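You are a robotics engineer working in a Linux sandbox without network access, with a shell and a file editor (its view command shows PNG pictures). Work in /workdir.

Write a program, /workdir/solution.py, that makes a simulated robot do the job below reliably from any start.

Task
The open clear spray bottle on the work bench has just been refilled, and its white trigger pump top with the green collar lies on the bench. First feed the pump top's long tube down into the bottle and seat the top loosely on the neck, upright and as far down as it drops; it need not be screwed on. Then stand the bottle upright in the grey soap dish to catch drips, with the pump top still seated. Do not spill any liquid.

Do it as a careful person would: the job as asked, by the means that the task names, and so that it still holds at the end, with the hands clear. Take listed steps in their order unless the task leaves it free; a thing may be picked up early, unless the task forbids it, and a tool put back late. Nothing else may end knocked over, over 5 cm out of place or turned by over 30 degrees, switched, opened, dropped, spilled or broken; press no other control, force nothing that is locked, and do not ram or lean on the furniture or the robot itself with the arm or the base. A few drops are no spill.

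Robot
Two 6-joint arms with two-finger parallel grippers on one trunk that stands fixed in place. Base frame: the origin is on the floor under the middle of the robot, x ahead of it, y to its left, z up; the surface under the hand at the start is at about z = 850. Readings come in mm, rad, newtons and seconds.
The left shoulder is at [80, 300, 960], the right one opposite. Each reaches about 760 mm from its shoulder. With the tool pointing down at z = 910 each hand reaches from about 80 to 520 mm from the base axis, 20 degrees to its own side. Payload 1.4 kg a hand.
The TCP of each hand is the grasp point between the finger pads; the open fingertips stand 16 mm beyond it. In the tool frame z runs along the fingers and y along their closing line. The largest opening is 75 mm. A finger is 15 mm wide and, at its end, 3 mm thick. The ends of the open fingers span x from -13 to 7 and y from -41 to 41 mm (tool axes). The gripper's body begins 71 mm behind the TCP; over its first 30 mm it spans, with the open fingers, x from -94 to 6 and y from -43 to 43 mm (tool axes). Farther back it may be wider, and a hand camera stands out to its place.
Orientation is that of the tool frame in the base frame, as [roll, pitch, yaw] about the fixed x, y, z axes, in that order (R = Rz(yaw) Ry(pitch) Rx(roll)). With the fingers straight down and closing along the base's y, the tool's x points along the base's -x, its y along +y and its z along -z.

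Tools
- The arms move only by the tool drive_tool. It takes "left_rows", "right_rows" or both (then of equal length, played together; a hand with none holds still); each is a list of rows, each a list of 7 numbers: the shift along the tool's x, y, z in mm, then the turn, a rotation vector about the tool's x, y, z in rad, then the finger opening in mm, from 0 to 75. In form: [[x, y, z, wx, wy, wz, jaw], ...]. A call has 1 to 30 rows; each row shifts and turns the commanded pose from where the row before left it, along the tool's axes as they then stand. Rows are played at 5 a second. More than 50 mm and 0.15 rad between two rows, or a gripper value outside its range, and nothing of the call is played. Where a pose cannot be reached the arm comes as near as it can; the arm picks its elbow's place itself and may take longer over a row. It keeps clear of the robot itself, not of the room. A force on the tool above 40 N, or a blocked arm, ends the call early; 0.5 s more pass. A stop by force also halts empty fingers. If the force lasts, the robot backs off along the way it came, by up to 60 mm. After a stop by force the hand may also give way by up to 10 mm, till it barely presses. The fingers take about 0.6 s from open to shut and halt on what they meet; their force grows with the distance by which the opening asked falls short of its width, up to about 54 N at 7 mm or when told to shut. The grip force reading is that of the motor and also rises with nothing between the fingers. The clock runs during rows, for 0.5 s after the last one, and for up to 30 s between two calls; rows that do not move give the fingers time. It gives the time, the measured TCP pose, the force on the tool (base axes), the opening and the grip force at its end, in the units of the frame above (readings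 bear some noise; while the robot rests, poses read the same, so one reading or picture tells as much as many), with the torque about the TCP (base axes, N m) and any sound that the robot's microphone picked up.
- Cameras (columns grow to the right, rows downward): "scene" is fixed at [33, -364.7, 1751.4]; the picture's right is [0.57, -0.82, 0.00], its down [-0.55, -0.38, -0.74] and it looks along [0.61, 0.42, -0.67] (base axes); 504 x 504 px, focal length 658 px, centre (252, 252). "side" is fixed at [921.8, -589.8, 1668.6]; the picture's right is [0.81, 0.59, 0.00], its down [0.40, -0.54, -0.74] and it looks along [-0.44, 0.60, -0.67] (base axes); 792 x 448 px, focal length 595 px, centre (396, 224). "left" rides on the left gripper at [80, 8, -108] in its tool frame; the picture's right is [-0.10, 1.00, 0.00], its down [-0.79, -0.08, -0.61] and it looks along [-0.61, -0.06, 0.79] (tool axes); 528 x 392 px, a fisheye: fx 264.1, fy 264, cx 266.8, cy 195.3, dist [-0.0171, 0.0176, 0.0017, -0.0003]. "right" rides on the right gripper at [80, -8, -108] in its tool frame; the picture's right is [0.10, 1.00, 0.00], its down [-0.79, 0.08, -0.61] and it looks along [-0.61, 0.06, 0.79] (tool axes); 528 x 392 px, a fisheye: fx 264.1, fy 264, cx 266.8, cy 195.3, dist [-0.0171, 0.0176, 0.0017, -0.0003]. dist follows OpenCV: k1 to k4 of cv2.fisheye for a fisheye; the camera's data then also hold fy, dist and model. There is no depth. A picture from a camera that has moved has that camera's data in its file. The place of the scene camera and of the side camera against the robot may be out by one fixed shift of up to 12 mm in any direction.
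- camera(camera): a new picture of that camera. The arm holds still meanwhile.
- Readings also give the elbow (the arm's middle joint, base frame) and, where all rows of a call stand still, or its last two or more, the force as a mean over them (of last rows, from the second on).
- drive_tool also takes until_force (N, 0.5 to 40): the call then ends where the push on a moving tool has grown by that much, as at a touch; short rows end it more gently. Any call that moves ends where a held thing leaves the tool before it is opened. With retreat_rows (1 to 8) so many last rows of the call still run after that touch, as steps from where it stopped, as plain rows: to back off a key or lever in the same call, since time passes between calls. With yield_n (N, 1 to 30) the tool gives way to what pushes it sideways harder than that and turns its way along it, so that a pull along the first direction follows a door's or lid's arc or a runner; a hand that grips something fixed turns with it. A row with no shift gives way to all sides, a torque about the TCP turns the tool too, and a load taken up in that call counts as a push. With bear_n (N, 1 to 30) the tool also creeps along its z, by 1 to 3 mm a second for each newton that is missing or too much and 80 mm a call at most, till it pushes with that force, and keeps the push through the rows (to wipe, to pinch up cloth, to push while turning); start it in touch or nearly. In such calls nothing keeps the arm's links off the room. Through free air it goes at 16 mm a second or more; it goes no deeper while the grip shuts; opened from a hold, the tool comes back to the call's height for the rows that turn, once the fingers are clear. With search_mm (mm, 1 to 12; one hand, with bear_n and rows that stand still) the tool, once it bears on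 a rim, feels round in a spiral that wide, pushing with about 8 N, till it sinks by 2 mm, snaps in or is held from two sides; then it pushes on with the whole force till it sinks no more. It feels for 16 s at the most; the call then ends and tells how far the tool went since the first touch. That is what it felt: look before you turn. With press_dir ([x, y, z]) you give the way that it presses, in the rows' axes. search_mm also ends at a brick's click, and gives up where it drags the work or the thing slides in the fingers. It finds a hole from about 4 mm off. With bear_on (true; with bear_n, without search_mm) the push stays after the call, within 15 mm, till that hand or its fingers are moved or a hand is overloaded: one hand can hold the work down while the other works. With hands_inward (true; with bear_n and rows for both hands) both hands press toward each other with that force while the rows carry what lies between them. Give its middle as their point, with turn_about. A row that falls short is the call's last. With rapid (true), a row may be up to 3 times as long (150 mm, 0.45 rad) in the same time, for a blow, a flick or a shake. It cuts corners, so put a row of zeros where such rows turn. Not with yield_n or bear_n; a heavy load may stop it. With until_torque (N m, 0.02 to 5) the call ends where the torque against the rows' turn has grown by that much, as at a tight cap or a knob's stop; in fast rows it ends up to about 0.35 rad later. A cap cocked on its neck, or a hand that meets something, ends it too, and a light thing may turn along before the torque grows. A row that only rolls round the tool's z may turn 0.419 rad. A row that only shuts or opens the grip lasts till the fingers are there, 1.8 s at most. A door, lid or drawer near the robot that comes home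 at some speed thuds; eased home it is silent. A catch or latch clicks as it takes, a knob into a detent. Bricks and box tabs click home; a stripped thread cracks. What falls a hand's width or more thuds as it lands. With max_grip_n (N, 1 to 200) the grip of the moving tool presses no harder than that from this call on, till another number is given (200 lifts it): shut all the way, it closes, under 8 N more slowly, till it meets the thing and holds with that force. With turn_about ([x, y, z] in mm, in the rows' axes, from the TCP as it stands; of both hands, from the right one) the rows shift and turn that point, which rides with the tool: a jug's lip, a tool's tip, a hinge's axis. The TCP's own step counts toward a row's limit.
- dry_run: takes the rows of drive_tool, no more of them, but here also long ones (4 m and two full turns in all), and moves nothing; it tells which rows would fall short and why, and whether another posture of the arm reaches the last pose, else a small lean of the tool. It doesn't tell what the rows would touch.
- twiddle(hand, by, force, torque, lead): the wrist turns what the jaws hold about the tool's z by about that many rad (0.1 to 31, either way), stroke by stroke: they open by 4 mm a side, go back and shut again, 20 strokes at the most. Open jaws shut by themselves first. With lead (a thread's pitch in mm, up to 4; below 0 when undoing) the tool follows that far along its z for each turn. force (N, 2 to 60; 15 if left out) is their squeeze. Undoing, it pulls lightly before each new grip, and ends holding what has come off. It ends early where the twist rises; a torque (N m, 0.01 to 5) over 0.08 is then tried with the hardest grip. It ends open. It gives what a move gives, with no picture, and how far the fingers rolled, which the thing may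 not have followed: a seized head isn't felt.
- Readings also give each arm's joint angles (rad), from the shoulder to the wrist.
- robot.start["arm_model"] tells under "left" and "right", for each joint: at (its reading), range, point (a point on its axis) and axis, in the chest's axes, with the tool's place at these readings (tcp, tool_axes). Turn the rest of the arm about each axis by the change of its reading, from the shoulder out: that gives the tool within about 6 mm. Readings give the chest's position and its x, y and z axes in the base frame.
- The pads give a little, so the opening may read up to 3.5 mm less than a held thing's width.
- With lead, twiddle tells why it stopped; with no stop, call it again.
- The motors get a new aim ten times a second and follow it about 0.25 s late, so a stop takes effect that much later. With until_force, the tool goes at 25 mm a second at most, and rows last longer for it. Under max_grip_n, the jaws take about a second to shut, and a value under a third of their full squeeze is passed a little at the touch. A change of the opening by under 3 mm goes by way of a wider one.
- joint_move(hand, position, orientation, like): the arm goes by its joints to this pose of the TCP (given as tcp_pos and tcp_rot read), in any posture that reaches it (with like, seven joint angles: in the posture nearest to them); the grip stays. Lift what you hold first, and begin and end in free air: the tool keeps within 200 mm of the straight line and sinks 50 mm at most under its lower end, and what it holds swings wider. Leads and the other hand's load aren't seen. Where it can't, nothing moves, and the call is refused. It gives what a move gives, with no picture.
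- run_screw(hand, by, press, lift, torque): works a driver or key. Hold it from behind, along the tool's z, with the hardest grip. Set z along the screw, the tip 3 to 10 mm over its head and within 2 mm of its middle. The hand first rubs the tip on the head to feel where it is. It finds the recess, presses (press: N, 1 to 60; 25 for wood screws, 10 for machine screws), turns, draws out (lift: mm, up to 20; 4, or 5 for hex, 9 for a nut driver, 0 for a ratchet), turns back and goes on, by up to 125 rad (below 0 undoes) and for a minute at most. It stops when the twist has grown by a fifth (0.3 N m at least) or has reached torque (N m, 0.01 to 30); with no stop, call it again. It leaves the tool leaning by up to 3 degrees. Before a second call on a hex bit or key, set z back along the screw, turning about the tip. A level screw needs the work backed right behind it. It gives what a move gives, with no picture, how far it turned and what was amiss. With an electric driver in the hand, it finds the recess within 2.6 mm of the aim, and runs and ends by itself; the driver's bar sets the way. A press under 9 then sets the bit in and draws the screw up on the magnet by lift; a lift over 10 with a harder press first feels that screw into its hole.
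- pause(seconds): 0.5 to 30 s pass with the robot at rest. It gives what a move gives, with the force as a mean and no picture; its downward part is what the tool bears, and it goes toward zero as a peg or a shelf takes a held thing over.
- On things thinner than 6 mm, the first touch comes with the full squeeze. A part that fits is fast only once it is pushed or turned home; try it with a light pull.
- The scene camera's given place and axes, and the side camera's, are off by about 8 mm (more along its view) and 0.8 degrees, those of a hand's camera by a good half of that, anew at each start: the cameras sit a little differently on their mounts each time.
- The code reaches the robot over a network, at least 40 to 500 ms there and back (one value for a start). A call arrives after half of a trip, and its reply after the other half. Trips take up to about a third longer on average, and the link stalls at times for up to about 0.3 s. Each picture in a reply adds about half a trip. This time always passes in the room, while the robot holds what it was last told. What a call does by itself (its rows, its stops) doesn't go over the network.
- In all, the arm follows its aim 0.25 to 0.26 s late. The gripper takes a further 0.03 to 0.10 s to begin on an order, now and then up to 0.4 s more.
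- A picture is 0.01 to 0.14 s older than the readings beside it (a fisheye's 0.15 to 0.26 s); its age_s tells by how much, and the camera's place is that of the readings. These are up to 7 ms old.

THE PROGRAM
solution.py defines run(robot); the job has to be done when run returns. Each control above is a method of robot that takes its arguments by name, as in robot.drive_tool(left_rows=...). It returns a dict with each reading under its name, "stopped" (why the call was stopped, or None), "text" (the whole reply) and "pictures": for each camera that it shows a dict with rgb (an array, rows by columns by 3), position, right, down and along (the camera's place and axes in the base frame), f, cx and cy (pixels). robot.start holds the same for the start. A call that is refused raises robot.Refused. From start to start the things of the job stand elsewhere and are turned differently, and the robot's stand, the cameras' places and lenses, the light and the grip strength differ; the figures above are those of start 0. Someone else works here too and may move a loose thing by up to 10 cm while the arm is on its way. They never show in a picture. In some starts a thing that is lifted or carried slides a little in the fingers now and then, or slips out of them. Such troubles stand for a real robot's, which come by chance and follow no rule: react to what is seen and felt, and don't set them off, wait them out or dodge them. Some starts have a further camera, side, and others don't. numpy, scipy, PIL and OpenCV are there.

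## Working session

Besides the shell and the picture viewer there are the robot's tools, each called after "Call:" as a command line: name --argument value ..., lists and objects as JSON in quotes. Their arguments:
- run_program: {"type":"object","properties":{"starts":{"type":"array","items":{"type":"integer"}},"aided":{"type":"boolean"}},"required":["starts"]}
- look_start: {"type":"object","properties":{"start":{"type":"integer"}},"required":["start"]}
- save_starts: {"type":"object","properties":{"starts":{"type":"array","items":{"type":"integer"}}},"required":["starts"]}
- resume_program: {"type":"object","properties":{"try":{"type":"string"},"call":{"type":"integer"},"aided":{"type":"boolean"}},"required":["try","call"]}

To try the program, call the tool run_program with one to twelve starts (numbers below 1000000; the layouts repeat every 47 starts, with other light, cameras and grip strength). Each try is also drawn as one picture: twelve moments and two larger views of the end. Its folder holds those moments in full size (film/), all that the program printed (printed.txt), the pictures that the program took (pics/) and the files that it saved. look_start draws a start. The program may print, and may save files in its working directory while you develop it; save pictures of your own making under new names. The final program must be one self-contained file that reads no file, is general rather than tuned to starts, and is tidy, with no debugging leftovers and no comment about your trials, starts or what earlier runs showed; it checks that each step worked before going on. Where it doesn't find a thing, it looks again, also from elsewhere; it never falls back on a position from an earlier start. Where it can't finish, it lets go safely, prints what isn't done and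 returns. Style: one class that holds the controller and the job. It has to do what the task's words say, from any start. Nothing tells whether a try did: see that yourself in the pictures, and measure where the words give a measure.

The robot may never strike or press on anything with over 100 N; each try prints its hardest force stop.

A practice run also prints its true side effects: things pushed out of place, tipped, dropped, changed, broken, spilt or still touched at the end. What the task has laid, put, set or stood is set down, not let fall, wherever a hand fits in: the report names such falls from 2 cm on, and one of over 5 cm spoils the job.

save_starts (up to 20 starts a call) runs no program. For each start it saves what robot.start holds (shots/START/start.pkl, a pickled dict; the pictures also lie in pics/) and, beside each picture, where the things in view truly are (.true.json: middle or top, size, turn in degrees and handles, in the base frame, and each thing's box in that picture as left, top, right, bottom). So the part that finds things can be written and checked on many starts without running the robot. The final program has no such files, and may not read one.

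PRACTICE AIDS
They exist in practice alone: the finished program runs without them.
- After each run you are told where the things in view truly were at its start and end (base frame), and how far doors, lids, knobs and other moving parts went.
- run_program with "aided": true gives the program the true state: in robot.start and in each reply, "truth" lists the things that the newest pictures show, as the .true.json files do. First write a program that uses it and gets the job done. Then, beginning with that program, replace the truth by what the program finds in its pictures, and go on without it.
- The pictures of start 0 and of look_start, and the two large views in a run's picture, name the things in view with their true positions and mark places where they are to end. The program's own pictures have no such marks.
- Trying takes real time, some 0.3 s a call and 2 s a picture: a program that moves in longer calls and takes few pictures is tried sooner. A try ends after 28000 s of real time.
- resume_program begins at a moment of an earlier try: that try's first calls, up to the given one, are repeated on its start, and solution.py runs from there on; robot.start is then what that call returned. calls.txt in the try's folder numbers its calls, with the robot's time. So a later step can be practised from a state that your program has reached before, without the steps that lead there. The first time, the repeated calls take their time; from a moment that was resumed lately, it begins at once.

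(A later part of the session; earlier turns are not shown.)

```bash
cd /workdir/dev && cat t22.py lib.py t29.py; cat mock.py mockall.sh
```

```text
from lib import *
import sys
S=build('1','2','3','4')
p=glob.glob(f'/workdir/runs/{sys.argv[1]}/*.pkl')[0]; D=pickle.load(open(p,'rb')); L=D['log'] if isinstance(D,dict) else D
h=sys.argv[4] if len(sys.argv)>4 else 'right'
for i in range(int(sys.argv[2]),int(sys.argv[3])):
    n,k,o=L[i]; t=o.get('truth') or {}
    if isinstance(t,list): t={a['name']:a for a in t}
    if h+'_tcp_pos' not in o: continue
    b=t.get('spray bottle',{}); s=t.get('spray head',{})
    print(i,o['clock'],len(k.get(h+'_rows',[])),o[h+'_tcp_pos'],o[h+'_finger_gap'],o[h+'_grip_force'],'F',o[h+'_force'],'B',b.get('centre'),b.get('tilt'),'T',s.get('centre'),s.get('tilt'))
from common import *
import types
def build(*pats):
    src=''.join(open(f).read() for p in pats for f in sorted(glob.glob('/workdir/dev/parts/'+p+'*')))
    m=types.ModuleType('sol'); open('/tmp/sol_build.py','w').write(src); exec(compile(src,'/tmp/sol_build.py','exec'),m.__dict__); return m
class Fake:
    def __init__(s,start): s.start=start
    class Refused(Exception): pass
def replay(S,name,ncal=18):
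    """job object calibrated from the log, and all hand views with truth and tool poses"""
    L=runlog(name); f=Fake(L[0][2]); j=S.SprayBottleJob(f); V=[]; t={a['name']:a for a in L[0][2].get('truth') or []}
    for i,(n,k,o) in enumerate(L):
        if 'right_tcp_pos' in o: j.reading=o
        fresh={a['name']:a for a in o.get('truth') or []}; t={**t,**fresh}
        if n=='camera' and k['camera'] in('left','right'):
            f.camera=lambda camera,o=o:o
            v=j.look(k['camera']); v.update(i=i,t=t,fresh=fresh,reading=j.reading); V.append(v)
    c=f'/tmp/cal_{name}.pkl'
    if not os.path.exists(c):
        j.calibrate(V[:ncal]); pickle.dump((j.joint_error,j.base_error,j.mount_error,j.unblocked,[v['pose'] for v in V[:ncal]]),open(c,'wb'))
    j.joint_error,j.base_error,j.mount_error,j.unblocked,P=pickle.load(open(c,'rb'))
    for n,v in enumerate(V):
        v['pose']=P[n] if n<len(P) else j.camera_pose(v); j.reading=v['reading']; v['tools']={h:j.pose(h) for h in('left','right')}
    return j,V
def tpose(t,name):
    a=t[name]; T=np.eye(4); T[:3,:3]=Rot.from_euler('z',a['yaw'],True).as_matrix(); T[:3,3]=a['centre'][:2]+[a['foot_top_z'][0]]; return T
def ttop(t):
    p,R=toppose(t); T=np.eye(4); T[:3,:3]=R; T[:3,3]=p+R@[4,0,-3.5]; return T
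def rect(v,T,ax,ar,br,s,grid=10,off=(0,0,0)):
    return rectify(v,T[:3,3]+T[:3,:3]@off,T[:3,ax[0]],T[:3,ax[1]],ar,br,s,v['pose'][:3,:3],v['pose'][:3,3],grid)
def draw(j,v,items,s=1):
    im=cv2.resize(v['rgb'],None,fx=s,fy=s,interpolation=cv2.INTER_CUBIC)
    for parts,T in items:
        if T is None: continue
        for p in parts:
            for u in j.outline(p,v,T)[1]: cv2.circle(im,tuple(np.int32((u+.5)*s)),0 if s<2 else 1,(255,0,0),-1)
    return np.ascontiguousarray(im[::-1,::-1])
def err(j,T,G,sym=False):
    if T is None: return None
    d=T[:3,3]-G[:3,3]; r=np.degrees(j.turn_of(np.linalg.inv(G)@T))
    if sym: r=np.array([0,0,(j.heading_of(T[:3,0])-j.heading_of(G[:3,0])+90)%180-90])
    return ' '.join('%5.1f'%x for x in np.r_[d,r[2:] if sym else r])
def tr(t): return {'bottle':tpose(t,'spray bottle'),'dish':tpose(t,'soap dish'),'top':ttop(t)}
class Run:
    def __init__(s,S,name):
        s.dir=sorted(glob.glob(f'/workdir/runs/*{name}'))[-1]; s.__dict__.update(pickle.load(open(s.dir+'/dev.pkl','rb')))
        s.j=S.SprayBottleJob(Fake(s.log[0][2])); s.j.__dict__.update(s.state)
    def view(s,i):
        v=dict(s.views[i]); v['rgb']=cv2.imdecode(v['rgb'],1)
        s.j.reading=[o for n,k,o in s.log[:i+1] if 'right_tcp_pos' in o][-1]; o={'left':'right','right':'left'}[v['hand']]
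        v.setdefault('other_arm',s.j.arm_balls(o,s.j.pose(o))[:7]); return v
    def show(s,i,half=None,z=1,centre=None,tint=False):
        v=s.view(i); F={}
        for f in s.fits:
            if i in f[2] and (f[1] not in F or f[-1]>F[f[1]][-1]): F[f[1]]=f
        if tint: m=s.j.maps(v); v['rgb']=np.dstack([np.uint8(np.clip(80+m['tint']*1200,0,255)*(.4+.6*m['free']))]*3)
        SH=s.j.fit.__globals__['SHAPES']
        im=draw(s.j,v,[(SH[k],f[5]) for k,f in F.items()],z)
        if half:
            u=(np.array([527,391])-s.j.project(v,centre if centre is not None else list(F.values())[-1][5][:3,3]))*z
            im=cv2.getRectSubPix(im,(int(2*half*z),int(2*half*z)),tuple(map(float,u)))
        return label(im,i)
# command minus reading, call by call
from lib import *
import sys
S=build('1','2','3','4'); np.set_printoptions(suppress=True,precision=1,linewidth=200)
def track(name,h):
    R=Run(S,name); j=R.j; j.reading=R.log[0][2]; C=j.read_pose(h)
    for i,(n,k,o) in enumerate(R.log):
        if h+'_rows' not in k: continue
        rows=k[h+'_rows']; P0=j.read_pose(h); C0=C
        if o['stopped']: rows=rows[:int(o['stopped'].split('row ')[1].split()[0])]
        for r in rows: C=C@j.frame(r[:3],r[3:6])
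        j.reading=o; P=j.read_pose(h)
        yield i,j,o,len(rows),C0,C,P0,P
        if o['stopped'] or 'out of reach' in o['text']: C=P
if __name__=='__main__':
    h=sys.argv[4]
    for i,j,o,n,C0,C,P0,P in track(sys.argv[1],h):
        if int(sys.argv[2])<=i<=int(sys.argv[3]): print(i,n,'STOP' if o['stopped'] else '','cmd-P0',(C-P0)[:3,3],'moved',(P-P0)[:3,3],'lag',np.degrees(j.joints(h,C)-j.joints(h,P if not o['stopped'] else P0)),'q',np.degrees(j.joints(h,P))[1:4])
from lib import *
import sys,time
S=build('1','2','3','4'); S.FRICTION*=0; S.STIFFNESS*=1e6
def layout(s):
    t={}
    for k in starts():
        if k%47==s:
            for c in ('left','right','side','scene'):
                try: t.update(truth(k,c))
                except FileNotFoundError: pass
            break
    J=S.SprayBottleJob; W={'bottle':tpose(t,'spray bottle'),'dish':tpose(t,'soap dish')}
    c=t['spray head']['centre']
    W['top']=ttop(t) if s==27 else J.shifted(J.turned('z',-91)@J.turned('y',79),[c[0]-1,c[1]-78,902.7])
    edge=[v['centre'][0]-211 for n,v in t.items() if 'drawer' in n][0]
    cl=[np.r_[v['centre'],60 if 'jug' in n else 35] for n,v in t.items() if any(w in n for w in('jug','sponge','funnel','vial','bar of'))]
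    return load(k),W,edge,np.array(cl)
class Rob:
    class Refused(Exception): pass
    def __init__(s,st): s.start=st; s.o=dict(st); s.o['text']=''; s.o['stopped']=None; s.rows=0; s.calls=0; s.room=99
    def drive_tool(s,max_grip_n,**k):
        s.o=dict(s.o); s.calls+=1; j=s.job
        for n,rows in k.items():
            h=n[:-5]; T=j.read_pose(h); assert 0<len(rows)<=30
            for r in rows:
                assert np.linalg.norm(r[:3])<=50 and np.linalg.norm(r[3:6])<=.15
                T=T@j.frame(r[:3],r[3:6])
            s.o[h+'_tcp_pos']=T[:3,3]; s.o[h+'_tcp_rot']=Rot.from_matrix(T[:3,:3]).as_euler('xyz'); s.o[h+'_finger_gap']=max(r[6],getattr(j,'w',36))
        s.rows+=len(rows); return s.o
class M(S.SprayBottleJob):
    looks=0
    def look(s,h): s.looks+=1; return {'hand':h}
    def calibrate(s,v): return 999
    def find_bench_edge(s,v): s.bench_edge=s.edge; s.where=dict(s.W)
    def map_clutter(s,v): s.clutter=s.cl
    def locate(s,*a): return True
    def locate_top(s,v):
        if s.tube_depth()>0:
            for h in S.SIDE: s.watch(h,s.raised(s.where['bottle'],233),8,290)
        return True
    def confirm(s,*a): pass
    def check_hold(s,*a): pass
    def sight_neck(s): return np.zeros(3)
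    def cheapest(s,th,c,*a):
        s.c=c.min(initial=999); return super().cheapest(th,c,*a)
    def pick(s,p):
        s.w=S.WIDTH[p.thing]; s.txt+=' c%.0f'%s.c
        T=s.where[p.thing]@p.grip; s.txt+=' %s:%s(%.0f,%.0f)'%(p.hand[0],p.thing,s.heading_of(p.grip[:3,2] if p.thing=='top' else T[:3,2]),s.tilt_of(p.grip)-90); super().pick(p)
    def shows_dish(s,v): return True
    def feed_tube(s,st): s.txt+=' feed%s'%st.goal.round().astype(int).tolist(); super().feed_tube(st); s.txt+=' ang%.0f'%(s.heading_of(s.pose('right')[:3,2])-s.heading_of(s.pose('left')[:3,2]))
    def put_aside(s): th=s.held; super().put_aside(); s.txt+=' aside%s'%s.where[th][:2,3].round()
    def release(s):
        for th in s.holds: s.holds[th]=np.linalg.inv(s.pose(s.holder))@s.raised(s.where[th],5)
        super().release()
def go(s,mod=None):
    st,W,edge,cl=layout(s)
    if mod: mod(W,edge)
    r=Rob(st); j=M(r); r.job=j; j.W,j.edge,j.cl,j.txt=W,edge,cl,''; t=time.time(); j.run()
    print(s,'e%d'%edge,j.txt,'| rows',r.rows,'calls',r.calls,'pics',j.looks,'%.0fs'%(time.time()-t),flush=True)
if __name__=='__main__':
    import warnings; warnings.simplefilter('ignore')
    for s in [int(a) for a in sys.argv[1:]] or sorted({k%47 for k in starts()}): go(s)
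export OMP_NUM_THREADS=1 OPENBLAS_NUM_THREADS=1
python3 mock.py $(seq 0 2 46 | grep -vxE "4|30|44") > /tmp/m1.txt 2>&1 & python3 mock.py $(seq 1 2 46 | grep -vx 15) > /tmp/m2.txt 2>&1; wait; cat /tmp/m1.txt /tmp/m2.txt | sed 's/| rows.*//; s/bottle/b/g; s/, /,/g' | tail -50
```

```bash
cd /workdir/runs && for d in 01[2-5]_*; do echo "$d: $(grep -A1 'pick top' $d/dbg.txt | cut -c1-110 | tr '\n' ' ' | cut -c1-330)"; done; cd ../dev; python3 t22.py 015_start3 58 66 right; python3 t22.py 015_start6 97 104 right;
```

```text
012_start17: 58 pick top right gap 31.4 [ -1.    0.2 -10.1] [ -0.8   7.6 -12.8] ? 60 lift 110 ? 
012_start41: 56 pick top right gap 31.3 [ 0.1  0.7 -9.3] [ -0.2  -0.  -11.9] err 1.5 0.1 0.2 / -0 -0 -3 58 lift 110 err 1.4 0.1 0.4 / -1 -0 -3 
013_start0: 
013_start141: 
013_start188: 
013_start47: 
013_start94: 
014_start0: 59 pick top right gap 31.6 [  0.2   0.6 -10.1] [ -0.8   8.1 -12.2] err 1.1 -1.3 -0.3 / -0 1 -8 61 lift 110 err 0.9 -0.6 -0.3 / -1 1 -7 -- 214 pick top right gap 31.6 [  1.4   1.6 -10.3] [-0.2  8.1  0.4] err 2.9 -0.6 0.6 / 0 2 2 215 lift 110 err 2.5 1.2 1.2 / 0 2 2 -- 392 pick top right gap 31.6 [ -0.7   1.6 -10.3] [-0.2  8.1  0.
014_start10: 57 pick top right gap 31.7 [ 1.2 -0.4 -8.9] [-0.4 -7.8  0.1] ? 59 lift 110 ? 
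014_start17: 137 pick top right gap 32.0 [ 0.7 -1.4 -9.3] [  0.    0.1 -12. ] ? 139 lift 110 ? 
014_start22: 60 pick top right gap 31.7 [ -0.1  -0.8 -10. ] [ -0.2  -0.1 -11.6] err 0.1 0.1 -0.5 / -1 0 -5 65 settle [22.2  2.5  4.9] 5.7 
014_start27: 123 pick top right gap 32.9 [-0.5 -0.6  2.1] [ 123.4 -123.1   -8. ] err -0.3 -0.1 -0.2 / -2 0 -0 128 settle [16.   7.7 -3.6] 4.0 -- 205 pick top right gap 33.3 [ 0.5  0.8 -0.1] [ 119.4 -117.9  -17.5] err -0.2 1.2 -0.1 / -1 -0 1 207 lift 110 err -0.9 1.7 1.2 / -1 0 0 
014_start45: 53 pick top right gap 31.3 [ -1.2   2.8 -14.1] [  0.7  -0.4 -12. ] ? 55 lift 110 ? 
014_start7: 55 pick top right gap 32.0 [ 0.3  0.2 -8.8] [ -0.2   0.4 -11.7] err 0.8 -0.2 0.7 / -1 1 -3 57 lift 110 err 1.2 -0.9 0.4 / -0 0 -2 
014_start88: 59 pick top right gap 32.0 [ 0.4 -1.4 -9.6] [ -0.1   0.1 -12. ] ? 61 lift 110 ? -- 125 pick top left gap 31.5 [  0.7   0.1 -10.6] [ 0.1  0.  -0.2] err -0.8 -0.7 -0.3 / 0 1 -4 128 lift 110 err 0.1 0.0 0.3 / 0 1 -4 
015_start1: 56 pick top right gap 31.5 [-0.5  0.1 -8.4] [-0.3  0.   0.6] ? 58 lift 110 ? 
015_start11: 106 pick top right gap 31.4 [  0.3  -2.1 -10.9] [ -0.3   0.  -12.1] err -1.0 -1.6 -1.3 / -0 0 -2 108 lift 110 err -1.7 -2.2 -0.9 / -0 0 -2 
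015_start12: 117 pick top right gap 31.2 [  0.1   0.2 -12.2] [  1.7 -16.1 -11.3] err 2.2 0.9 0.1 / -0 -0 -4 119 lift 110 err 1.8 1.7 0.0 / -0 -1 -4 
015_start13: 55 pick top right gap 31.9 [ -0.2  -0.4 -10.1] [ -0.4   0.2 -11.8] ? 57 lift 110 ? 
015_start14: 62 pick top right gap 31.8 [ 0.7 -0.4 -8.3] [ -0.7   8.  -11.7] ? 64 lift 110 ? 
015_start2: 55 pick top right gap 32.0 [ 0.1 -1.9 -8.7] [ -0.3  -0.2 -11.9] ? 57 lift 110 ? 
015_start235: 53 pick top right gap 31.5 [ -0.9   1.4 -13.1] [ -0.7   7.8 -11.8] err 2.1 -1.4 0.3 / -0 0 -5 55 lift 110 err 2.3 -0.3 0.8 / -0 0 -5 
015_start3: 60 pick top right gap 31.7 [-0.2 -0.9 -9.1] [  0.7  -8.  -11.8] err -0.0 -2.4 -0.3 / -0 0 -3 62 lift 110 err -0.6 1.5 0.0 / 10 -57 2 
015_start5: 61 pick top right gap 31.7 [ -1.2   0.7 -11.6] [  0.2  -0.  -11.7] ? 63 lift 110 ? 
015_start6: 99 pick top right gap 31.7 [-0.4 -2.6 -7.2] [  0.5  -8.  -12.5] err -0.9 -1.8 -1.9 / -1 -0 -0 101 lift 110 err -0.6 1.7 -2.4 / 13 -51 4 -- 500 pick top right gap 33.0 [-0.3 -0.8  2.4] [17.1 19.7 80.6] err 0.3 -1.3 -0.5 / 1 1 1 502 lift 110 err -1.5 -3.8 0.4 / -43 -9 12 
015_start74: 117 pick top right gap 33.3 [-0.1  0.2  0.7] [ 118.9 -118.5  -16.7] err -0.4 -0.2 0.3 / 1 -1 2 119 lift 110 err -0.7 -1.8 0.5 / 1 -1 2 -- 196 pick top right gap 33.8 [-2.1  0.2  4.3] [-0.7 -0.7 90.5] err 2.8 -1.6 0.4 / 1 -3 -1 198 lift 110 err 2.7 -1.0 1.2 / 1 -3 -1 
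015_start9: 61 pick top right gap 31.5 [ 0.1 -1.8 -9.7] [-0.1 -8.   0.1] ? 63 lift 110 ? 
59 74.0 2 [488.6, -133.2, 890.6] 56.2 0.0 F [-3.5, -0.8, -0.9] B [625.0, -91.0, 969.0] 0 T [487.0, -55.0, 883.0] 79
60 76.7 2 [488.6, -132.5, 890.9] 31.7 14.5 F [-3.2, -1.1, -0.3] B [625.0, -91.0, 969.0] 0 T [488.0, -55.0, 883.0] 79
61 77.7 2 [488.0, -131.9, 892.2] 31.7 15.2 F [-3.7, -1.9, -1.1] B [625.0, -91.0, 969.0] 0 T [488.0, -55.0, 885.0] 79
62 80.2 9 [487.5, -132.1, 952.6] 32.8 18.7 F [-0.7, 0.0, -2.6] B [625.0, -91.0, 969.0] 0 T [481.0, -82.0, 1018.0] 137
65 85.5 0 [487.7, -132.0, 953.1] 32.4 18.1 F [0.1, 0.8, -2.3] B [625.0, -91.0, 969.0] 0 T [481.0, -82.0, 1018.0] 137
97 118.6 2 [498.2, -138.6, 881.0] 55.6 0.0 F [0.7, 0.2, -2.3] B [593.0, -31.0, 969.0] 0 T [499.0, -56.0, 883.0] 79
98 119.5 2 [501.7, -138.2, 884.9] 55.6 0.0 F [3.0, 1.5, -0.3] B [593.0, -31.0, 969.0] 0 T [499.0, -56.0, 883.0] 79
99 122.1 2 [501.8, -137.1, 885.4] 31.7 15.0 F [-2.5, -0.8, -0.7] B [593.0, -31.0, 969.0] 0 T [501.0, -55.0, 884.0] 79
100 123.1 2 [500.7, -137.1, 885.5] 31.7 16.4 F [-2.6, -1.1, -0.2] B [593.0, -31.0, 969.0] 0 T [499.0, -56.0, 884.0] 79
101 125.5 9 [499.8, -137.6, 945.2] 32.2 18.2 F [0.2, 0.5, -2.3] B [593.0, -31.0, 969.0] 0 T [485.0, -78.0, 1011.0] 131
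```

```bash
cd /workdir/runs && awk '$1>=215 && $1<=240' 015_start6/dbg.txt | cut -c1-200; cat 015_start6/printed.txt | head -20; echo; awk '$1>=115 && $1<=175' 015_start12/dbg.txt | cut -c1-220; echo ...; awk '$1>=355 && $1<=385' 015_start12/dbg.txt | cut -c1-200; cat 015_start12/printed.txt | head -20; cd ../dev; python3 t22.py 015_start6 218 233 left
```

```text
217 confirm bottle err 0.6 2.0 -4.3 / -3 moved 1.6 q 0.70 0.70
218 pick bottle left gap 44.2 [171.2   0.8  -7.1] [ 0.4 -0.3 89.8] err 0.6 3.0 -4.3 / -3
224 settle [ 0.9 -0.8 10.5] 2.5
224 lift 15.0 err 9.8 -0.2 26.6 / -5
226 check_hold [197.9  -8.2 -12.3] [-1.2  3.5 90.5] err 0.6 2.3 -0.3 / -4  q 0.71
228 lift 15.0 err 3.8 1.0 19.3 / -12
230 check_hold!FAILED [197.9  -8.2 -12.3] [-1.2  3.5 90.5] err 3.8 1.0 19.3 / -12  q
230 carry_bottle!FAILED err 3.8 1.0 19.3 / -12 TRUE bottle [463.  60. 850.] tilt 1 top-b [  19.8 -145.7   18.2] tilt 96
230 advance!FAILED FAILED t=295.4
233 release TRUE bottle [466.  60. 850.] tilt 0 top-b [  16.8 -145.7   18.2] tilt 96
233 recover False
advance: the bottle has slipped from the fingers
Not done: the bottle is not seen standing in the dish with its top seated.

117 pick top right gap 31.2 [  0.1   0.2 -12.2] [  1.7 -16.1 -11.3] err 2.2 0.9 0.1 / -0 -0 -4
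119 lift 110 err 1.8 1.7 0.0 / -0 -1 -4
121 check_hold [ -0.8   1.1 -12.9] [  1.8 -16.2  -9.4] err 2.7 0.8 0.7 / 0 -1 -2  q 0.69
121 plan_feeding right [24.  36.4 13. ]
127 confirm bottle err -0.6 -1.6 0.3 / -0 moved 3.1 q 0.66 0.65
127 check_hold [ -0.4   1.1 -19.3] [ 1.  -8.4 -9.9] err 4.4 -1.2 -1.0 / 0 -0 -7  q 0.70
131 confirm bottle err -0.6 -1.6 0.3 / -0 moved 1.9 q 0.66
131 check_hold [ -0.2   0.9 -20.4] [ 0.9 -8.2 -8.5] err 4.1 -1.8 -1.4 / 0 -0 -5 tip [-10.5  -5.3  15.2] q 0.66
134 confirm bottle err -0.6 -1.6 0.3 / -0 moved 1.9 q 0.65
134 check_hold [  0.3   0.7 -20.4] [ 0.7 -8.  -3. ] err 2.9 -0.5 -1.7 / 0 0 0 tip [-5.1 -3.8  8.6] q 0.65
138 confirm bottle err -0.6 -1.6 0.3 / -0 moved 2.7 q 0.65
138 check_hold [  0.    0.3 -20.3] [ 0.4 -7.7 -0.3] err 3.7 -1.1 -1.8 / 0 0 3 tip [  1.4   0.5 -21.6] q 0.60 0.61 0.60 0.40 0.39 0.32 0.22 0.25 0.18 0.29 0.19 0.27 0.16
143 confirm bottle err -0.6 -1.6 0.3 / -0 moved 2.1 q 0.65
143 check_hold [ -0.2   0.4 -19.9] [ 0.3 -6.1 -4. ] err 3.8 -0.4 -1.0 / 0 2 -1  q 0.62
143 advance!FAILED FAILED t=162.5
144 recover False
148 locate bottle True [471.8   2.9 851.6] err -1.2 -1.1 1.6 / 1 q 0.82
150 locate bottle True [472.    2.6 852.2] err -1.0 -1.4 2.2 / -0 q 0.75
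151 lift 110 err 4.9 0.9 -2.3 / 0 -1 -0
153 check_hold [  1.6   0.4 -22.3] [ 0.5 -4.9 -7.6] err 2.6 -0.7 -1.2 / 0 0 -4  q 0.67
153 plan_feeding right [16.  36.3  9. ]
158 confirm bottle err -0.2 -1.2 2.3 / 0 moved 1.4 q 0.84 0.83
158 check_hold [  1.2   1.2 -20.9] [ 0.6 -4.5 -8. ] err 4.8 -0.0 -1.2 / 0 0 -5 tip [-11.1   0.1  32.7] q 0.69
164 confirm bottle err -0.2 -1.2 2.3 / 0 moved 1.9 q 0.83
164 check_hold [  0.2   1.1 -20.2] [ 0.6 -4.4 -8.9] err 6.4 -0.4 -0.7 / -0 0 -6 tip [-7.9  0.8 17.8] q 0.69
170 confirm bottle err -0.2 -1.2 2.3 / 0 moved 1.5 q 0.83
170 check_hold [  0.2   1.1 -19.9] [  0.7  -4.6 -10.1] err 6.6 -0.8 -0.4 / -0 0 -7 tip [-7.2  1.4 10.8] q 0.68
174 confirm bottle err -0.2 -1.2 2.3 / 0 moved 1.4 q 0.83
174 check_hold [  0.5   1.2 -19.9] [ 0.5 -4.2 -8.3] err 6.0 -0.4 0.0 / -0 1 -5 tip [ -2.2   4.9 -22.2] q 0.67
...
356 confirm bottle err 2.1 -2.0 0.9 / -3 moved 7.1 q 0.64 0.59
360 confirm bottle err 2.6 -0.1 1.2 / -3 moved 3.3 q 0.60 0.59
362 pick bottle left gap 43.3 [172.   -0.5  -8. ] [  0.4   0.1 113.9] err 2.6 -0.1 1.2 / -3
365 lift 15.0 err 5.0 -2.3 4.6 / -3
367 check_hold [164.7   0.8  -4.3] [ -2.9  -2.  114.4] err 8.7 -3.1 12.0 / -3  q 0.50 0.38 0.34
367 confirm!FAILED dish err -2.2 -0.6 -2.0 / -1 moved 14.1 q 0.72
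367 carry_bottle!FAILED err 8.7 -3.1 12.0 / -3 TRUE bottle [495. -20. 866.] tilt 1 top-b [ -2.5   2.  234.7] tilt 1
367 advance!FAILED FAILED t=457.6
369 lift 15.0 err 9.1 -4.7 12.1 / -3
371 check_hold [170.7  -2.6  -9.7] [  0.6   1.8 117.3] err 3.0 -4.8 5.9 / 0  q 0.58 0.57 0.57
373 lift 15.0 err 15.8 -8.5 50.1 / 1
375 check_hold!FAILED [170.7  -2.6  -9.7] [  0.6   1.8 117.3] err 15.8 -8.5 50.1 / 1  q
375 carry_bottle!FAILED err 15.8 -8.5 50.1 / 1 TRUE bottle [499. -25. 850.] tilt 0 top-b [  0.1   0.1 234. ] tilt 0
375 recover!FAILED True
379 settle [ 0.3 -1.9 26.6] 4.7
380 lower 49.1 TRUE bottle [499. -26. 849.] tilt 4 top-b [ -6.3   3.  235.5] tilt 4
383 release TRUE bottle [507. -29. 850.] tilt 0 top-b [  0.7  -0.2 233. ] tilt 0
advance: the top has turned in the fingers
advance: a move was stopped: stopped in row 4 (left hand): the arm was blocked; the commanded pose is now the measured one
advance: a move was stopped: stopped in row 7 (left hand): the arm was blocked; the commanded pose is now the measured one
recover: a move was stopped: stopped in row 7 (left hand): the arm was blocked; the commanded pose is now the measured one
advance: a move was stopped: stopped in row 2 (left hand): the arm was blocked; the commanded pose is now the measured one
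recover: a move was stopped: stopped in row 2 (left hand): the arm was blocked; the commanded pose is now the measured one
advance: a move was stopped: stopped in row 7 (left hand): the arm was blocked; the commanded pose is now the measured one
advance: the dish is not seen where it was
recover: the bottle has slipped from the fingers
Not done: the bottle is not seen standing in the dish with its top seated.
218 284.0 2 [470.1, 46.1, 1032.9] 44.2 16.0 F [-0.7, 1.6, 1.6] B [473.0, 56.0, 969.0] 0 T [415.0, -127.0, 877.0] 96
219 285.9 0 [470.1, 46.1, 1032.9] 44.2 15.7 F [-0.6, 0.0, 2.2] B [473.0, 56.0, 969.0] 0 T [415.0, -127.0, 877.0] 96
220 287.3 4 [469.8, 46.9, 1034.1] 44.2 15.9 F [-0.2, -0.7, -2.4] B [473.0, 56.0, 969.0] 0 T [415.0, -127.0, 877.0] 96
221 288.8 4 [470.4, 47.1, 1066.0] 43.4 15.5 F [-1.4, 0.5, 0.0] B [473.0, 57.0, 969.0] 1 T [415.0, -127.0, 877.0] 96
222 290.1 3 [470.6, 46.8, 1065.2] 43.4 15.6 F [-1.5, 0.9, 0.7] B [473.0, 57.0, 969.0] 1 T [415.0, -127.0, 877.0] 96
223 291.1 2 [470.4, 47.2, 1064.7] 43.4 15.3 F [-1.9, 0.3, 1.3] B [473.0, 57.0, 969.0] 1 T [415.0, -127.0, 877.0] 96
224 292.1 2 [469.8, 46.3, 1064.4] 43.4 16.2 F [-1.0, 1.2, 2.4] B [473.0, 57.0, 969.0] 1 T [415.0, -127.0, 877.0] 96
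227 294.2 3 [459.4, 47.2, 1077.8] 35.4 7.7 F [5.0, -1.0, -1.7] B [459.0, 59.0, 970.0] 3 T [415.0, -127.0, 877.0] 96
228 295.4 3 [459.1, 47.9, 1084.3] 28.3 14.3 F [1.1, -1.2, -1.3] B [463.0, 60.0, 970.0] 1 T [415.0, -127.0, 877.0] 96
231 296.8 3 [458.8, 48.3, 1083.9] 27.8 15.0 F [0.1, -0.7, 0.9] B [463.0, 60.0, 970.0] 1 T [415.0, -127.0, 877.0] 96
232 298.0 2 [458.9, 48.3, 1083.4] 74.9 0.1 F [0.3, 0.3, 0.5] B [466.0, 60.0, 969.0] 0 T [415.0, -127.0, 877.0] 96
```

```bash
cd /workdir/dev; grep -n "!!" ../runs/015_start9/dbg.txt ../runs/015_start12/dbg.txt | cut -c1-130; python3 t29.py 015_start9 120 175 left; python3 t29.py 015_start9 120 175 right;  python3 t29.py 015_start12 225 262 left
```

```text
../runs/015_start9/dbg.txt:38:137    !! stopped in row 4 (right hand): the arm was blocked; the commanded pose is now the measured
../runs/015_start9/dbg.txt:43:140    !! stopped in row 3 (right hand): the arm was blocked; the commanded pose is now the measured
../runs/015_start9/dbg.txt:48:143    !! stopped in row 2 (right hand): the arm was blocked; the commanded pose is now the measured
../runs/015_start9/dbg.txt:102:269    !! stopped in row 4 (right hand): the arm was blocked; the commanded pose is now the measure
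../runs/015_start9/dbg.txt:124:323    !! stopped in row 4 (right hand): the arm was blocked; the commanded pose is now the measure
../runs/015_start9/dbg.txt:129:325    !! stopped in row 7 (right hand): the arm was blocked; the commanded pose is now the measure
../runs/015_start9/dbg.txt:133:327    !! stopped in row 2 (right hand): the arm was blocked; the commanded pose is now the measure
../runs/015_start12/dbg.txt:83:234    !! stopped in row 4 (left hand): the arm was blocked; the commanded pose is now the measured
../runs/015_start12/dbg.txt:110:300    !! stopped in row 7 (left hand): the arm was blocked; the commanded pose is now the measure
../runs/015_start12/dbg.txt:114:302    !! stopped in row 7 (left hand): the arm was blocked; the commanded pose is now the measure
../runs/015_start12/dbg.txt:118:305    !! stopped in row 2 (left hand): the arm was blocked; the commanded pose is now the measure
../runs/015_start12/dbg.txt:123:308    !! stopped in row 2 (left hand): the arm was blocked; the commanded pose is now the measure
../runs/015_start12/dbg.txt:128:310    !! stopped in row 7 (left hand): the arm was blocked; the commanded pose is now the measure
../runs/015_start12/dbg.txt:140:331    !! None ['left hand out of reach, approached as far as the arm can: row 2 (row 2: joint 4 a
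122 4  cmd-P0 [-49.8  58.3 -63.3] moved [-47.8  54.9 -66.8] lag [ 0.2 -0.8  0.4  0.4  0.2  0.3] q [17.8 68.6 40.3]
135 8  cmd-P0 [-94.1 187.7  53.3] moved [-93.  188.5  46.7] lag [-0.1 -0.5 -0.7  0.3  0.   0. ] q [ 6.1 60.4 84.8]
138 9  cmd-P0 [  37.6 -252.6  -41.3] moved [  35.  -250.   -46.7] lag [-0.2  0.4 -1.3  0.1  0.6  0.1] q [20.6 58.9 54.9]
141 9  cmd-P0 [-37.6 249.2  49.3] moved [-36.5 252.8  43.7] lag [-0.5 -0.6 -0.3 -0.2  0.  -0.6] q [ 6.2 60.8 85.3]
144 9  cmd-P0 [ 125.  -199.1  -94.2] moved [ 123.7 -194.2  -98.1] lag [-0.5  0.4 -1.1  0.2  0.2 -0.4] q [27.5 65.2 38.6]
158 14  cmd-P0 [-222.4  302.1  121.3] moved [-218.1  305.9  116.7] lag [-0.2 -1.4  0.2  0.2 -0.3 -0.2] q [-10.8  71.5  91.7]
160 9  cmd-P0 [  36.7 -235.1    4.6] moved [  37.4 -231.6   -1. ] lag [-0.8  0.4 -1.7  0.8  0.8 -0.8] q [ 8.1 52.3 92.8]
163 5  cmd-P0 [-26.4  95.7 -75.1] moved [-25.1  97.9 -79. ] lag [-0.7 -1.   0.3 -0.4  0.3 -0.1] q [-29.1 110.1  51.1]
166 6  cmd-P0 [-12.3 129.4  84.9] moved [-12.2 132.7  79.2] lag [-0.1 -0.2 -0.9  0.4 -0.9  0. ] q [-10.9  71.8  91.5]
169 15  cmd-P0 [ 236.5 -366.4    5.2] moved [ 236.2 -359.3   -1.9] lag [-0.8  0.5 -1.6  0.1  0.7 -0.2] q [24.8 56.5 29.5]
173 4  cmd-P0 [-22.9  76.6 -56. ] moved [-20.2  80.3 -67.6] lag [-0.6 -0.9 -0.7  0.4  0.3  0.1] q [24.1 60.7 45.5]
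123 11  cmd-P0 [  62.5   56.5 -120.4] moved [  60.5   55.5 -119.4] lag [ 0.   0.5 -0.5 -0.1 -0.   0.2] q [ 20.8 102.5 -37.9]
126 6  cmd-P0 [38.2  7.2 -2.8] moved [36.2  6.2  3.2] lag [-0.1  0.8 -0.4  0.3  0.5  0. ] q [ 27.2  92.3 -34.2]
127 2  cmd-P0 [ 1.8  2.1 -8.8] moved [ 1.   1.1 -1.7] lag [-0.   0.7 -0.   0.1  0.4 -0.1] q [ 27.6  92.1 -34.3]
130 5  cmd-P0 [34.5 10.  -6.6] moved [31.8 10.1 -1.2] lag [-0.3  0.8 -0.7  0.6  0.7 -0.1] q [ 34.1  81.9 -30.6]
133 2  cmd-P0 [ 4.2 -2.1 -5.2] moved [ 1.5 -1.5  0.5] lag [-0.   0.8 -0.7  0.6 -0.4 -0.1] q [ 34.3  81.5 -30.3]
134 2  cmd-P0 [ 2.7 -0.6 -5.7] moved [0.3 0.1 0.2] lag [ 0.   0.8 -0.5  0.3 -0.5 -0.3] q [ 34.3  81.3 -30. ]
136 8  cmd-P0 [ 0.5  0.2 39.2] moved [0.2 0.4 4. ] lag [-0.  -1.2 -0.8 -3.7  0.   0.1] q [ 34.1  81.2 -30.4]
137 4 STOP cmd-P0 [-1.2 -0.6 64.2] moved [-1.9  0.  -2. ] lag [-0.  -3.4 -3.2 -0.2  0.   0.1] q [ 33.1  80.1 -25. ]
139 7  cmd-P0 [ 1.2  0.3 39.1] moved [ 1.5 -0.2 12. ] lag [ 0.  -1.2 -0.9 -1.5  0.   0.1] q [ 33.   80.  -27.5]
140 3 STOP cmd-P0 [-1.6  0.1 52.4] moved [-2.6  0.4 -5.7] lag [ 0.  -3.  -3.1  1.5  0.   0.1] q [ 32.1  79.  -21.9]
142 7  cmd-P0 [ 1.2  0.4 38.7] moved [ 1.7  0.3 15.4] lag [ 0.  -1.2 -1.  -0.6  0.   0.1] q [ 32.   79.  -25.3]
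143 2 STOP cmd-P0 [-1.4 -0.2 41.2] moved [ -1.6  -0.5 -10.1] lag [ 0.  -2.4 -2.5  1.2  0.   0.1] q [ 31.7  78.3 -20.8]
145 7  cmd-P0 [ 1.2  0.3 38.7] moved [ 1.6  0.5 16.9] lag [-0.  -1.1 -1.1 -0.2  0.1  0.2] q [ 31.5  78.4 -24.6]
148 5  cmd-P0 [ 5.2  2.5 22.2] moved [ 5.1  0.7 24.2] lag [ 0.2  0.4  0.1 -0.7 -0.3 -0. ] q [ 32.1  76.5 -27.8]
149 7  cmd-P0 [-2.9 -0.9 39.8] moved [-0.4 -1.1 12.6] lag [ 0.1 -1.1 -1.2 -1.2 -0.1  0.2] q [ 31.9  76.7 -30.7]
152 5  cmd-P0 [ -3.6  -0.7 -31.9] moved [ -3.2   0.  -28.2] lag [-0.2  0.   0.3  0.2  0.5  0.2] q [ 32.3  79.4 -30.6]
153 5  cmd-P0 [ -0.9  -0.8 -28.4] moved [  0.6   0.7 -25.6] lag [-0.1 -0.2  0.7 -0.1  0.2  0.1] q [ 33.6  80.1 -29.2]
154 7  cmd-P0 [-1.4 -2.3 -4.3] moved [ 0.8 -0.8 -7.7] lag [-0.  -0.4  0.9 -1.5 -0.3  0. ] q [ 35.6  82.2 -36.5]
155 2  cmd-P0 [ 0. -0. -0.] moved [ 0.1  0.5 -2.4] lag [-0.1 -0.2 -0.1  0.1  0.1 -0. ] q [ 35.8  82.3 -36.6]
156 2  cmd-P0 [-0.1 -0.5  2.4] moved [ 1.7  0.2 10.7] lag [-0.  -0.3  0.7  1.3  0.1  0.1] q [ 35.8  81.6 -37.9]
157 9  cmd-P0 [-67.6 -25.3  -6. ] moved [-62.9 -23.9   3.8] lag [-0.1 -1.3  1.2  2.9  0.3  0.2] q [ 24.6 102.3 -50.4]
159 16  cmd-P0 [-291.5 -223.5   72. ] moved [-293.8 -226.2   61.6] lag [ 2.6  4.3 -7.3  5.6 -3.1  0.7] q [-20.3  80.3  83.7]
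160 9  cmd-P0 [ 43.2 245.7   7.2] moved [ 37.9 244.1   8.5] lag [-1.   5.3 -7.3  5.8  1.5  0.1] q [ 0.7 59.7 84.9]
163 5  cmd-P0 [ -21.3 -102.   -78. ] moved [ -18.1 -101.2  -81. ] lag [-0.5  2.6 -4.4  5.6  1.1 -0.1] q [-36.2 115.9  43.4]
166 6  cmd-P0 [ -14.7 -141.3   78.6] moved [ -18.1 -141.2   69.5] lag [ 2.   4.9 -7.6  5.9 -2.8 -0.1] q [-19.9  80.6  83.4]
170 10  cmd-P0 [235.  169.7  39. ] moved [227.5 168.2  53.6] lag [ 0.3  4.1 -5.   5.3 -0.5 -0.4] q [ 8.5 63.4 40.4]
174 7  cmd-P0 [  70.7   53.4 -139.4] moved [  75.3   53.  -113.1] lag [ 0.2  0.1  1.6  3.1 -0.2  0.1] q [ 25.6  97.3 -43.6]
225 2  cmd-P0 [-2.3  1.7  9.8] moved [-0.8  0.2  4.6] lag [ 0.2 -0.9  0.4 -0.1 -0.7 -0. ] q [  9.5 116.7 -39.9]
226 2  cmd-P0 [-1.5  1.5  5.2] moved [0.  0.1 0.4] lag [ 0.2 -0.8  0.3 -0.1 -0.5 -0.1] q [  9.5 116.8 -39.9]
228 5  cmd-P0 [ 1.3 -1.4 32.2] moved [0.5 0.6 1.3] lag [-0.1 -1.  -0.9 -3.6 -0.1 -0.1] q [  9.5 116.8 -40.3]
229 3  cmd-P0 [ 0.2 -1.5 52.1] moved [-0.3 -0.7 12.3] lag [-0.  -1.9 -1.7 -2.4 -0.   0.1] q [  8.  115.6 -38.1]
232 19  cmd-P0 [181.4 107.2  31. ] moved [177.2 110.8   2.5] lag [-0.2 -0.1 -1.9 -2.7  0.   0.1] q [ 27.3  86.2 -25.4]
233 3  cmd-P0 [ 1.  -0.3 38. ] moved [0.2 0.3 2.1] lag [-0.  -1.1 -0.9 -3.9  0.  -0. ] q [ 27.2  86.1 -25.5]
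234 4 STOP cmd-P0 [-1.1 -0.  68.2] moved [-2.4  0.4  0.1] lag [-0.  -3.6 -4.3  1.1  0.  -0. ] q [ 26.   83.9 -18.4]
236 7  cmd-P0 [ 1.9 -0.6 37.4] moved [ 2.2  0.  13.1] lag [-0.1 -1.1 -0.9 -1.2 -0.  -0.1] q [ 25.9  83.9 -21.2]
239 21  cmd-P0 [-179.3 -112.3   16.7] moved [-176.1 -113.7   -8.1] lag [-0.2 -2.5 -0.7  0.4  0.7 -1.4] q [  8.4 115.6 -41.1]
240 3  cmd-P0 [ 0.1 -0.4 32.7] moved [ 0.6  0.7 16.7] lag [-0.1 -1.3 -1.3  1.2  0.2 -1.3] q [  8.7 115.9 -46.2]
243 4  cmd-P0 [-1.4  0.6 -9.3] moved [ -0.5   0.8 -34. ] lag [ 0.1 -2.4 -1.5  1.8 -0.1 -1.5] q [  8.3 115.9 -37.4]
244 2  cmd-P0 [-2.3  0.8 33.7] moved [-1.9  1.   6.8] lag [ 0.  -2.3 -1.8  1.7  0.3 -1.8] q [  7.1 115.7 -36.1]
245 2  cmd-P0 [ 0.8 -0.9 30.1] moved [-0.1  0.1  1. ] lag [ 0.1 -2.  -2.1  1.3 -0.  -1.7] q [  7.  115.7 -36.2]
246 7  cmd-P0 [ 2.8 -2.5  7.6] moved [ 4.  -2.1 -5.4] lag [-0.  -1.2 -0.4  0.   0.1 -1.4] q [ 10.8 117.5 -45.9]
247 3  cmd-P0 [-0.  0. -0.] moved [ 2.3 -0.1 -6.6] lag [-0.2 -1.4 -0.2  1.8  0.4 -1. ] q [ 12.2 117.7 -47.7]
248 2  cmd-P0 [-2.3  0.1  6.6] moved [0.4 0.  8. ] lag [-0.2 -1.4 -0.2  3.5  0.4 -1.2] q [ 12.2 117.7 -49.4]
249 9  cmd-P0 [-62.8  37.5   2.1] moved [-57.3  35.    5.5] lag [-0.5 -3.2  0.4  5.8  1.  -1.2] q [  1.5 134.1 -59.5]
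250 17  cmd-P0 [-93.3 329.4  70.5] moved [-93.6 330.2  61.2] lag [-1.9  3.3 -6.2  5.   2.8 -0.2] q [-17.3  78.4  85.3]
252 9  cmd-P0 [  40.3 -243.2    9.8] moved [  38.6 -241.7   13.1] lag [ 0.4  4.5 -5.9  5.4 -0.7 -0.6] q [ 1.3 58.8 85.6]
255 5  cmd-P0 [-25.6 101.7 -80.5] moved [-20.9 100.1 -82.1] lag [ 0.4  1.7 -3.3  4.9 -0.9  0.6] q [-35.1 114.7  44.6]
258 6  cmd-P0 [-17.1 140.9  77.7] moved [-18.6 142.5  71.4] lag [-2.1  4.1 -6.3  5.3  2.7 -0.2] q [-17.9  78.5  84.9]
261 12  cmd-P0 [ 117.8 -222.6   31.2] moved [ 113.8 -218.9   37.3] lag [-0.5  4.3 -5.6  5.7  0.1  1. ] q [ 5.3 61.5 70.4]
```

```bash
cd /workdir/runs; for d in 014_start45 015_start235 015_start5 015_start11 014_start22 015_start9; do echo $d; grep -E "pick top|check_hold \[ ?-?[0-9]\." $d/dbg.txt | cut -c1-130 | head -6; done
```

```text
014_start45
53 pick top right gap 31.3 [ -1.2   2.8 -14.1] [  0.7  -0.4 -12. ] ?
57 check_hold [ -0.6   0.1 -14.7] [  0.9  -1.2 -13.1] err 0.8 -0.2 0.9 / -0 -1 -9 q 0.77
63 check_hold [ -1.    0.7 -13.4] [  1.4  -0.5 -14.3] ? q 0.63
69 check_hold [ -1.4   0.7 -12.5] [  1.3  -0.5 -14.6] ? q 0.62
73 check_hold [ -1.4   0.5 -12.2] [  1.3  -0.4 -14.6] ? q 0.66
76 check_hold [ -1.3   0.6 -12. ] [  1.1   0.1 -14.6] ? q 0.65
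015_start235
53 pick top right gap 31.5 [ -0.9   1.4 -13.1] [ -0.7   7.8 -11.8] err 2.1 -1.4 0.3 / -0 0 -5
57 check_hold [ -0.4   1.4 -13.7] [-0.2  7.2 -9.9] err 2.2 0.4 1.3 / 0 -1 -3  q 0.74
69 check_hold [ -0.1  -0.2 -14.8] [ 0.1  7.4 -9.5] err -0.7 0.0 -2.3 / 1 -0 -2 tip [-8.1 -3.8 20.3] q 0.54 0.35 0.41 0.32 0.41 0.2
015_start5
61 pick top right gap 31.7 [ -1.2   0.7 -11.6] [  0.2  -0.  -11.7] ?
71 check_hold [ -0.2   0.2 -13.1] [  0.6  -0.5 -13.1] ?  q 0.52 0.40 0.52 0.39 0.48 0.32 0.32 0.34 0.25 0.36 0.27 0.34 0.17
77 check_hold [ -0.4   0.1 -12.8] [  0.5  -0.2 -13.2] ?  q 0.48 0.40 0.49 0.36 0.46 0.32 0.32 0.33 0.27 0.39 0.28 0.33 0.25
83 check_hold [ -0.6   0.7 -12.4] [  0.5  -0.6 -13. ] err 4.1 -0.1 -2.8 / 0 0 -3 tip [-0.5  0.5  7.8] q 0.53 0.41 0.54 0.37 0.46 0
86 check_hold [ -1.4   0.3 -11.4] [  0.4   0.1 -12.9] err 5.1 -0.2 -1.6 / 0 1 -3 tip [  2.3   1.4 -25.6] q 0.53 0.52 0.53 0.37 0.4
90 check_hold [ -1.8   0.1 -11.7] [  0.4   0.1 -13.5] err 4.7 -0.3 -1.8 / 0 1 -4  q 0.60 0.51 0.54 0.42 0.54 0.34 0.38 0.30 0.25 0
015_start11
106 pick top right gap 31.4 [  0.3  -2.1 -10.9] [ -0.3   0.  -12.1] err -1.0 -1.6 -1.3 / -0 0 -2
014_start22
60 pick top right gap 31.7 [ -0.1  -0.8 -10. ] [ -0.2  -0.1 -11.6] err 0.1 0.1 -0.5 / -1 0 -5
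95 check_hold [ 0.   0.8 -9.7] [ 0.8 -1.  -8.8] err 2.6 1.0 -0.5 / 1 -0 -1 q 0.61
015_start9
61 pick top right gap 31.5 [ 0.1 -1.8 -9.7] [-0.1 -8.   0.1] ?
71 check_hold [ -0.3   0.6 -11.2] [-0.2 -9.  -0.8] ?  q 0.67
77 check_hold [ -0.2   0.3 -11.6] [-0.3 -9.  -0.2] ?  q 0.69
83 check_hold [ -0.2   0.2 -11.5] [-0.2 -8.9  0.1] ?  q 0.68
92 check_hold [ -0.6   0.4 -10.7] [-0.3 -9.  -1.5] err 4.7 -2.7 -2.0 / 0 0 -2  q 0.65
96 check_hold [ -1.1   0.9 -10.5] [-0.4 -7.6 -0.2] err 4.4 -1.5 -0.9 / 1 1 -1  q 0.61
```

```bash
cd /workdir/runs; for d in 016_start9 017_start9 018_start9; do echo $d; cut -c1-200 $d/printed.txt | head -40; done; cat ../solution.py | head -60
```

```text
016_start9
up 182.1 [671.0, -112.3, 1048.3] lag [ 0.5  0.1 39. ] [-2.1, -0.4, -3.1] 40.8 16.4
up 183.2 [671.0, -112.2, 1047.3] lag [ 0.5  0.  44. ] [-2.0, -1.2, -4.9] 40.8 17.1
up 184.2 [671.8, -112.4, 1048.7] lag [-0.3  0.2 46.6] [-1.4, -0.4, -5.1] 40.8 17.1
up 185.4 [671.9, -111.8, 1048.8] lag [-0.4 -0.4 50.5] [-0.4, -0.1, -5.5] 40.8 16.7
up 186.5 [672.9, -111.1, 1053.1] lag [-1.4 -1.1 50.2] [-1.0, -1.2, -6.0] 40.8 16.8
up 187.6 [672.8, -111.8, 1057.7] lag [-1.3 -0.4 49.6] [0.1, 0.2, -5.1] 40.8 17.0
up 188.7 [672.9, -111.8, 1061.7] lag [-1.4 -0.4 49.6] [0.1, 0.6, -4.8] 40.8 17.1
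up 189.8 [673.7, -111.3, 1064.5] lag [-2.2 -0.9 50.8] [-0.9, -0.2, -4.7] 40.8 17.3
jm 190.6 [673.8, -110.2, 1065.3] lag [-0.2 -1.2 38.7] [-3.1, -2.2, -2.8] 40.8 17.2
Traceback (most recent call last):
  File "solution.py", line 1403, in run
    j.reading=robot.joint_move(hand=h,position=T[:3,3].tolist(),orientation=Rotation.from_matrix(T[:3,:3]).as_euler('xyz').tolist()); j.command[h]=T; say('jm'); print(j.reading['stopped'],j.reading['t
                                                                                                                                                                                            ~~~~~~~~~~~~
IndexError: list index out of range
017_start9
(7, 15, 7, 0) 182.4 1061.0 lag 51 -6.3
(8, 0) 183.5 1071.6 lag 49 -5.8
(8, 0) 184.6 1078.2 lag 50 -6.4
(8, 0) 185.7 1086.3 lag 50 -6.2
(7, 15, 7, 0, 0, -10) 187.6 1116.5 lag 39 -1.5
(7, 15, 7) 188.9 1135.5 lag 49 -5.4
(7, 15, 7, 0, 0, 0, 0) 191.0 1166.5 lag 47 -4.3
(4, 4, 4, 4, 4, 4, 4, 0) 193.2 1205.4 lag 36 -5.6
(-7, -15, -15, -7, 0) 194.9 1152.0 lag 45 -0.5
(7, 15, 7, 0) 196.4 1185.1 lag 41 -6.1
 jm None 197.4 1229.7 lag 25 -8.6
018_start9
exact False rot 7.0 182.4 1062.2 lag 50 -5.1
exact False rot 7.0 187.0 1061.3 lag 51 -6.1
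norot False rot 6.8 191.4 1061.8 lag 51 -5.3
norest False rot 6.9 195.7 1063.3 lag 49 -5.2
slow False rot 6.7 200.9 1063.0 lag 49 -5.6
exact False rot 6.7 205.5 1062.0 lag 50 -6.3
long False rot 7.0 210.4 1062.7 lag 50 -5.9
"""Seat a trigger pump top on its spray bottle, then stand the bottle in the soap dish.

Poses are 4 x 4 matrices in the base frame, in mm. A "read" pose is what the motors
report; all other poses are true ones, corrected by a calibration from the hand cameras.
A "hold" is the pose of a thing in the tool frame.
"""
from collections import namedtuple
from functools import cache

import cv2
import numpy as np
from numpy.linalg import inv, norm
from scipy import ndimage
from scipy.spatial import KDTree
from scipy.spatial.distance import cdist
from scipy.spatial.transform import Rotation

BENCH = 850.0
UP = np.array([0.0, 0.0, 1.0])
SIDE = {"left": 1.0, "right": -1.0}
OTHER = {"left": "right", "right": "left"}

# The arm: links from the shoulder out, the wrist in the tool frame, and for each joint the
# range that is used, its stiffness (N m per rad) and how far friction makes it trail (rad).
LINKS = np.array([264.0, 252.3, 74.0])
WRIST = np.array([-44.0, 0.0, -166.4])
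JOINT_LOW = np.array([-1.4, -0.65, 0.2, -1.29, -1.53, -2.06])
JOINT_HIGH = np.array([1.4, 2.05, 2.6, 1.77, 1.53, 2.06])
STIFFNESS = np.array([80.0, 80.0, 80.0, 10.0, 10.0, 10.0])
FRICTION = np.radians([0.2, 0.5, 0.4, 0.4, 0.35, 0.3])
FINGERTIPS = np.array([[6.2, -39.2, 16.0], [6.2, 39.2, 16.0]])
OPEN = 75.0
GRIP_FORCE = 18.0
STANDOFF = 70.0
HOVER = 30.0
CARRY_HEIGHTS = np.array([15.0, 42.0, 70.0, 110.0, 160.0])
Plan = namedtuple("Plan", "thing hand grip goal cost")

# Places of the right camera, mirrored for the left: position, heading, pitch and roll.
CALIBRATION_LOOKS = [
    ((220, -440, 1100), 20, 42, 0), ((200, -430, 1250), 5, 40, -40),
    ((170, -300, 1270), 20, 34, 0), ((250, -250, 1300), 15, 25, 50),
    ((260, -170, 1200), 25, 45, 40), ((230, -130, 1080), -15, 35, 0),
    ((220, -220, 1130), 10, 35, -50)]
SURVEY_LOOKS = [
    ((240, -135, 1170), 0, 58, 0), ((210, -260, 1050), 12, 42, 0), ((210, -410, 1160), 22, 54, 0)]
FURTHER_LOOKS = [
    ((230, -320, 1200), -22, 56, 0), ((200, -150, 1120), 0, 76, 0),
    ((320, -180, 1290), 10, 54, 0), ((200, -400, 1120), 10, 74, 0)]

# Heights on the bottle, in the dish and on the pump top, whose origin is the middle of its
# collar, with the nozzle toward +x. SEATED is that origin's height on the bottle.
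WAIST, RIM, SEATED = 171.0, 238.0, 233.0
DISH_FLOOR = 9.0
COLLAR_EDGE, TUBE_TIP = -11.5, -217.0
FULL_DEPTH = RIM - SEATED - TUBE_TIP
# How the top rests on its nozzle and on either side: height, pitch and roll.
TOP_RESTS = [(49, -11, 0), (18, 6, 90), (18, 6, -90)]
WEIGHT = {"bottle": 2.6, "top": 0.3}
WIDTH = {"bottle": 42.5, "top": 32.0}
```

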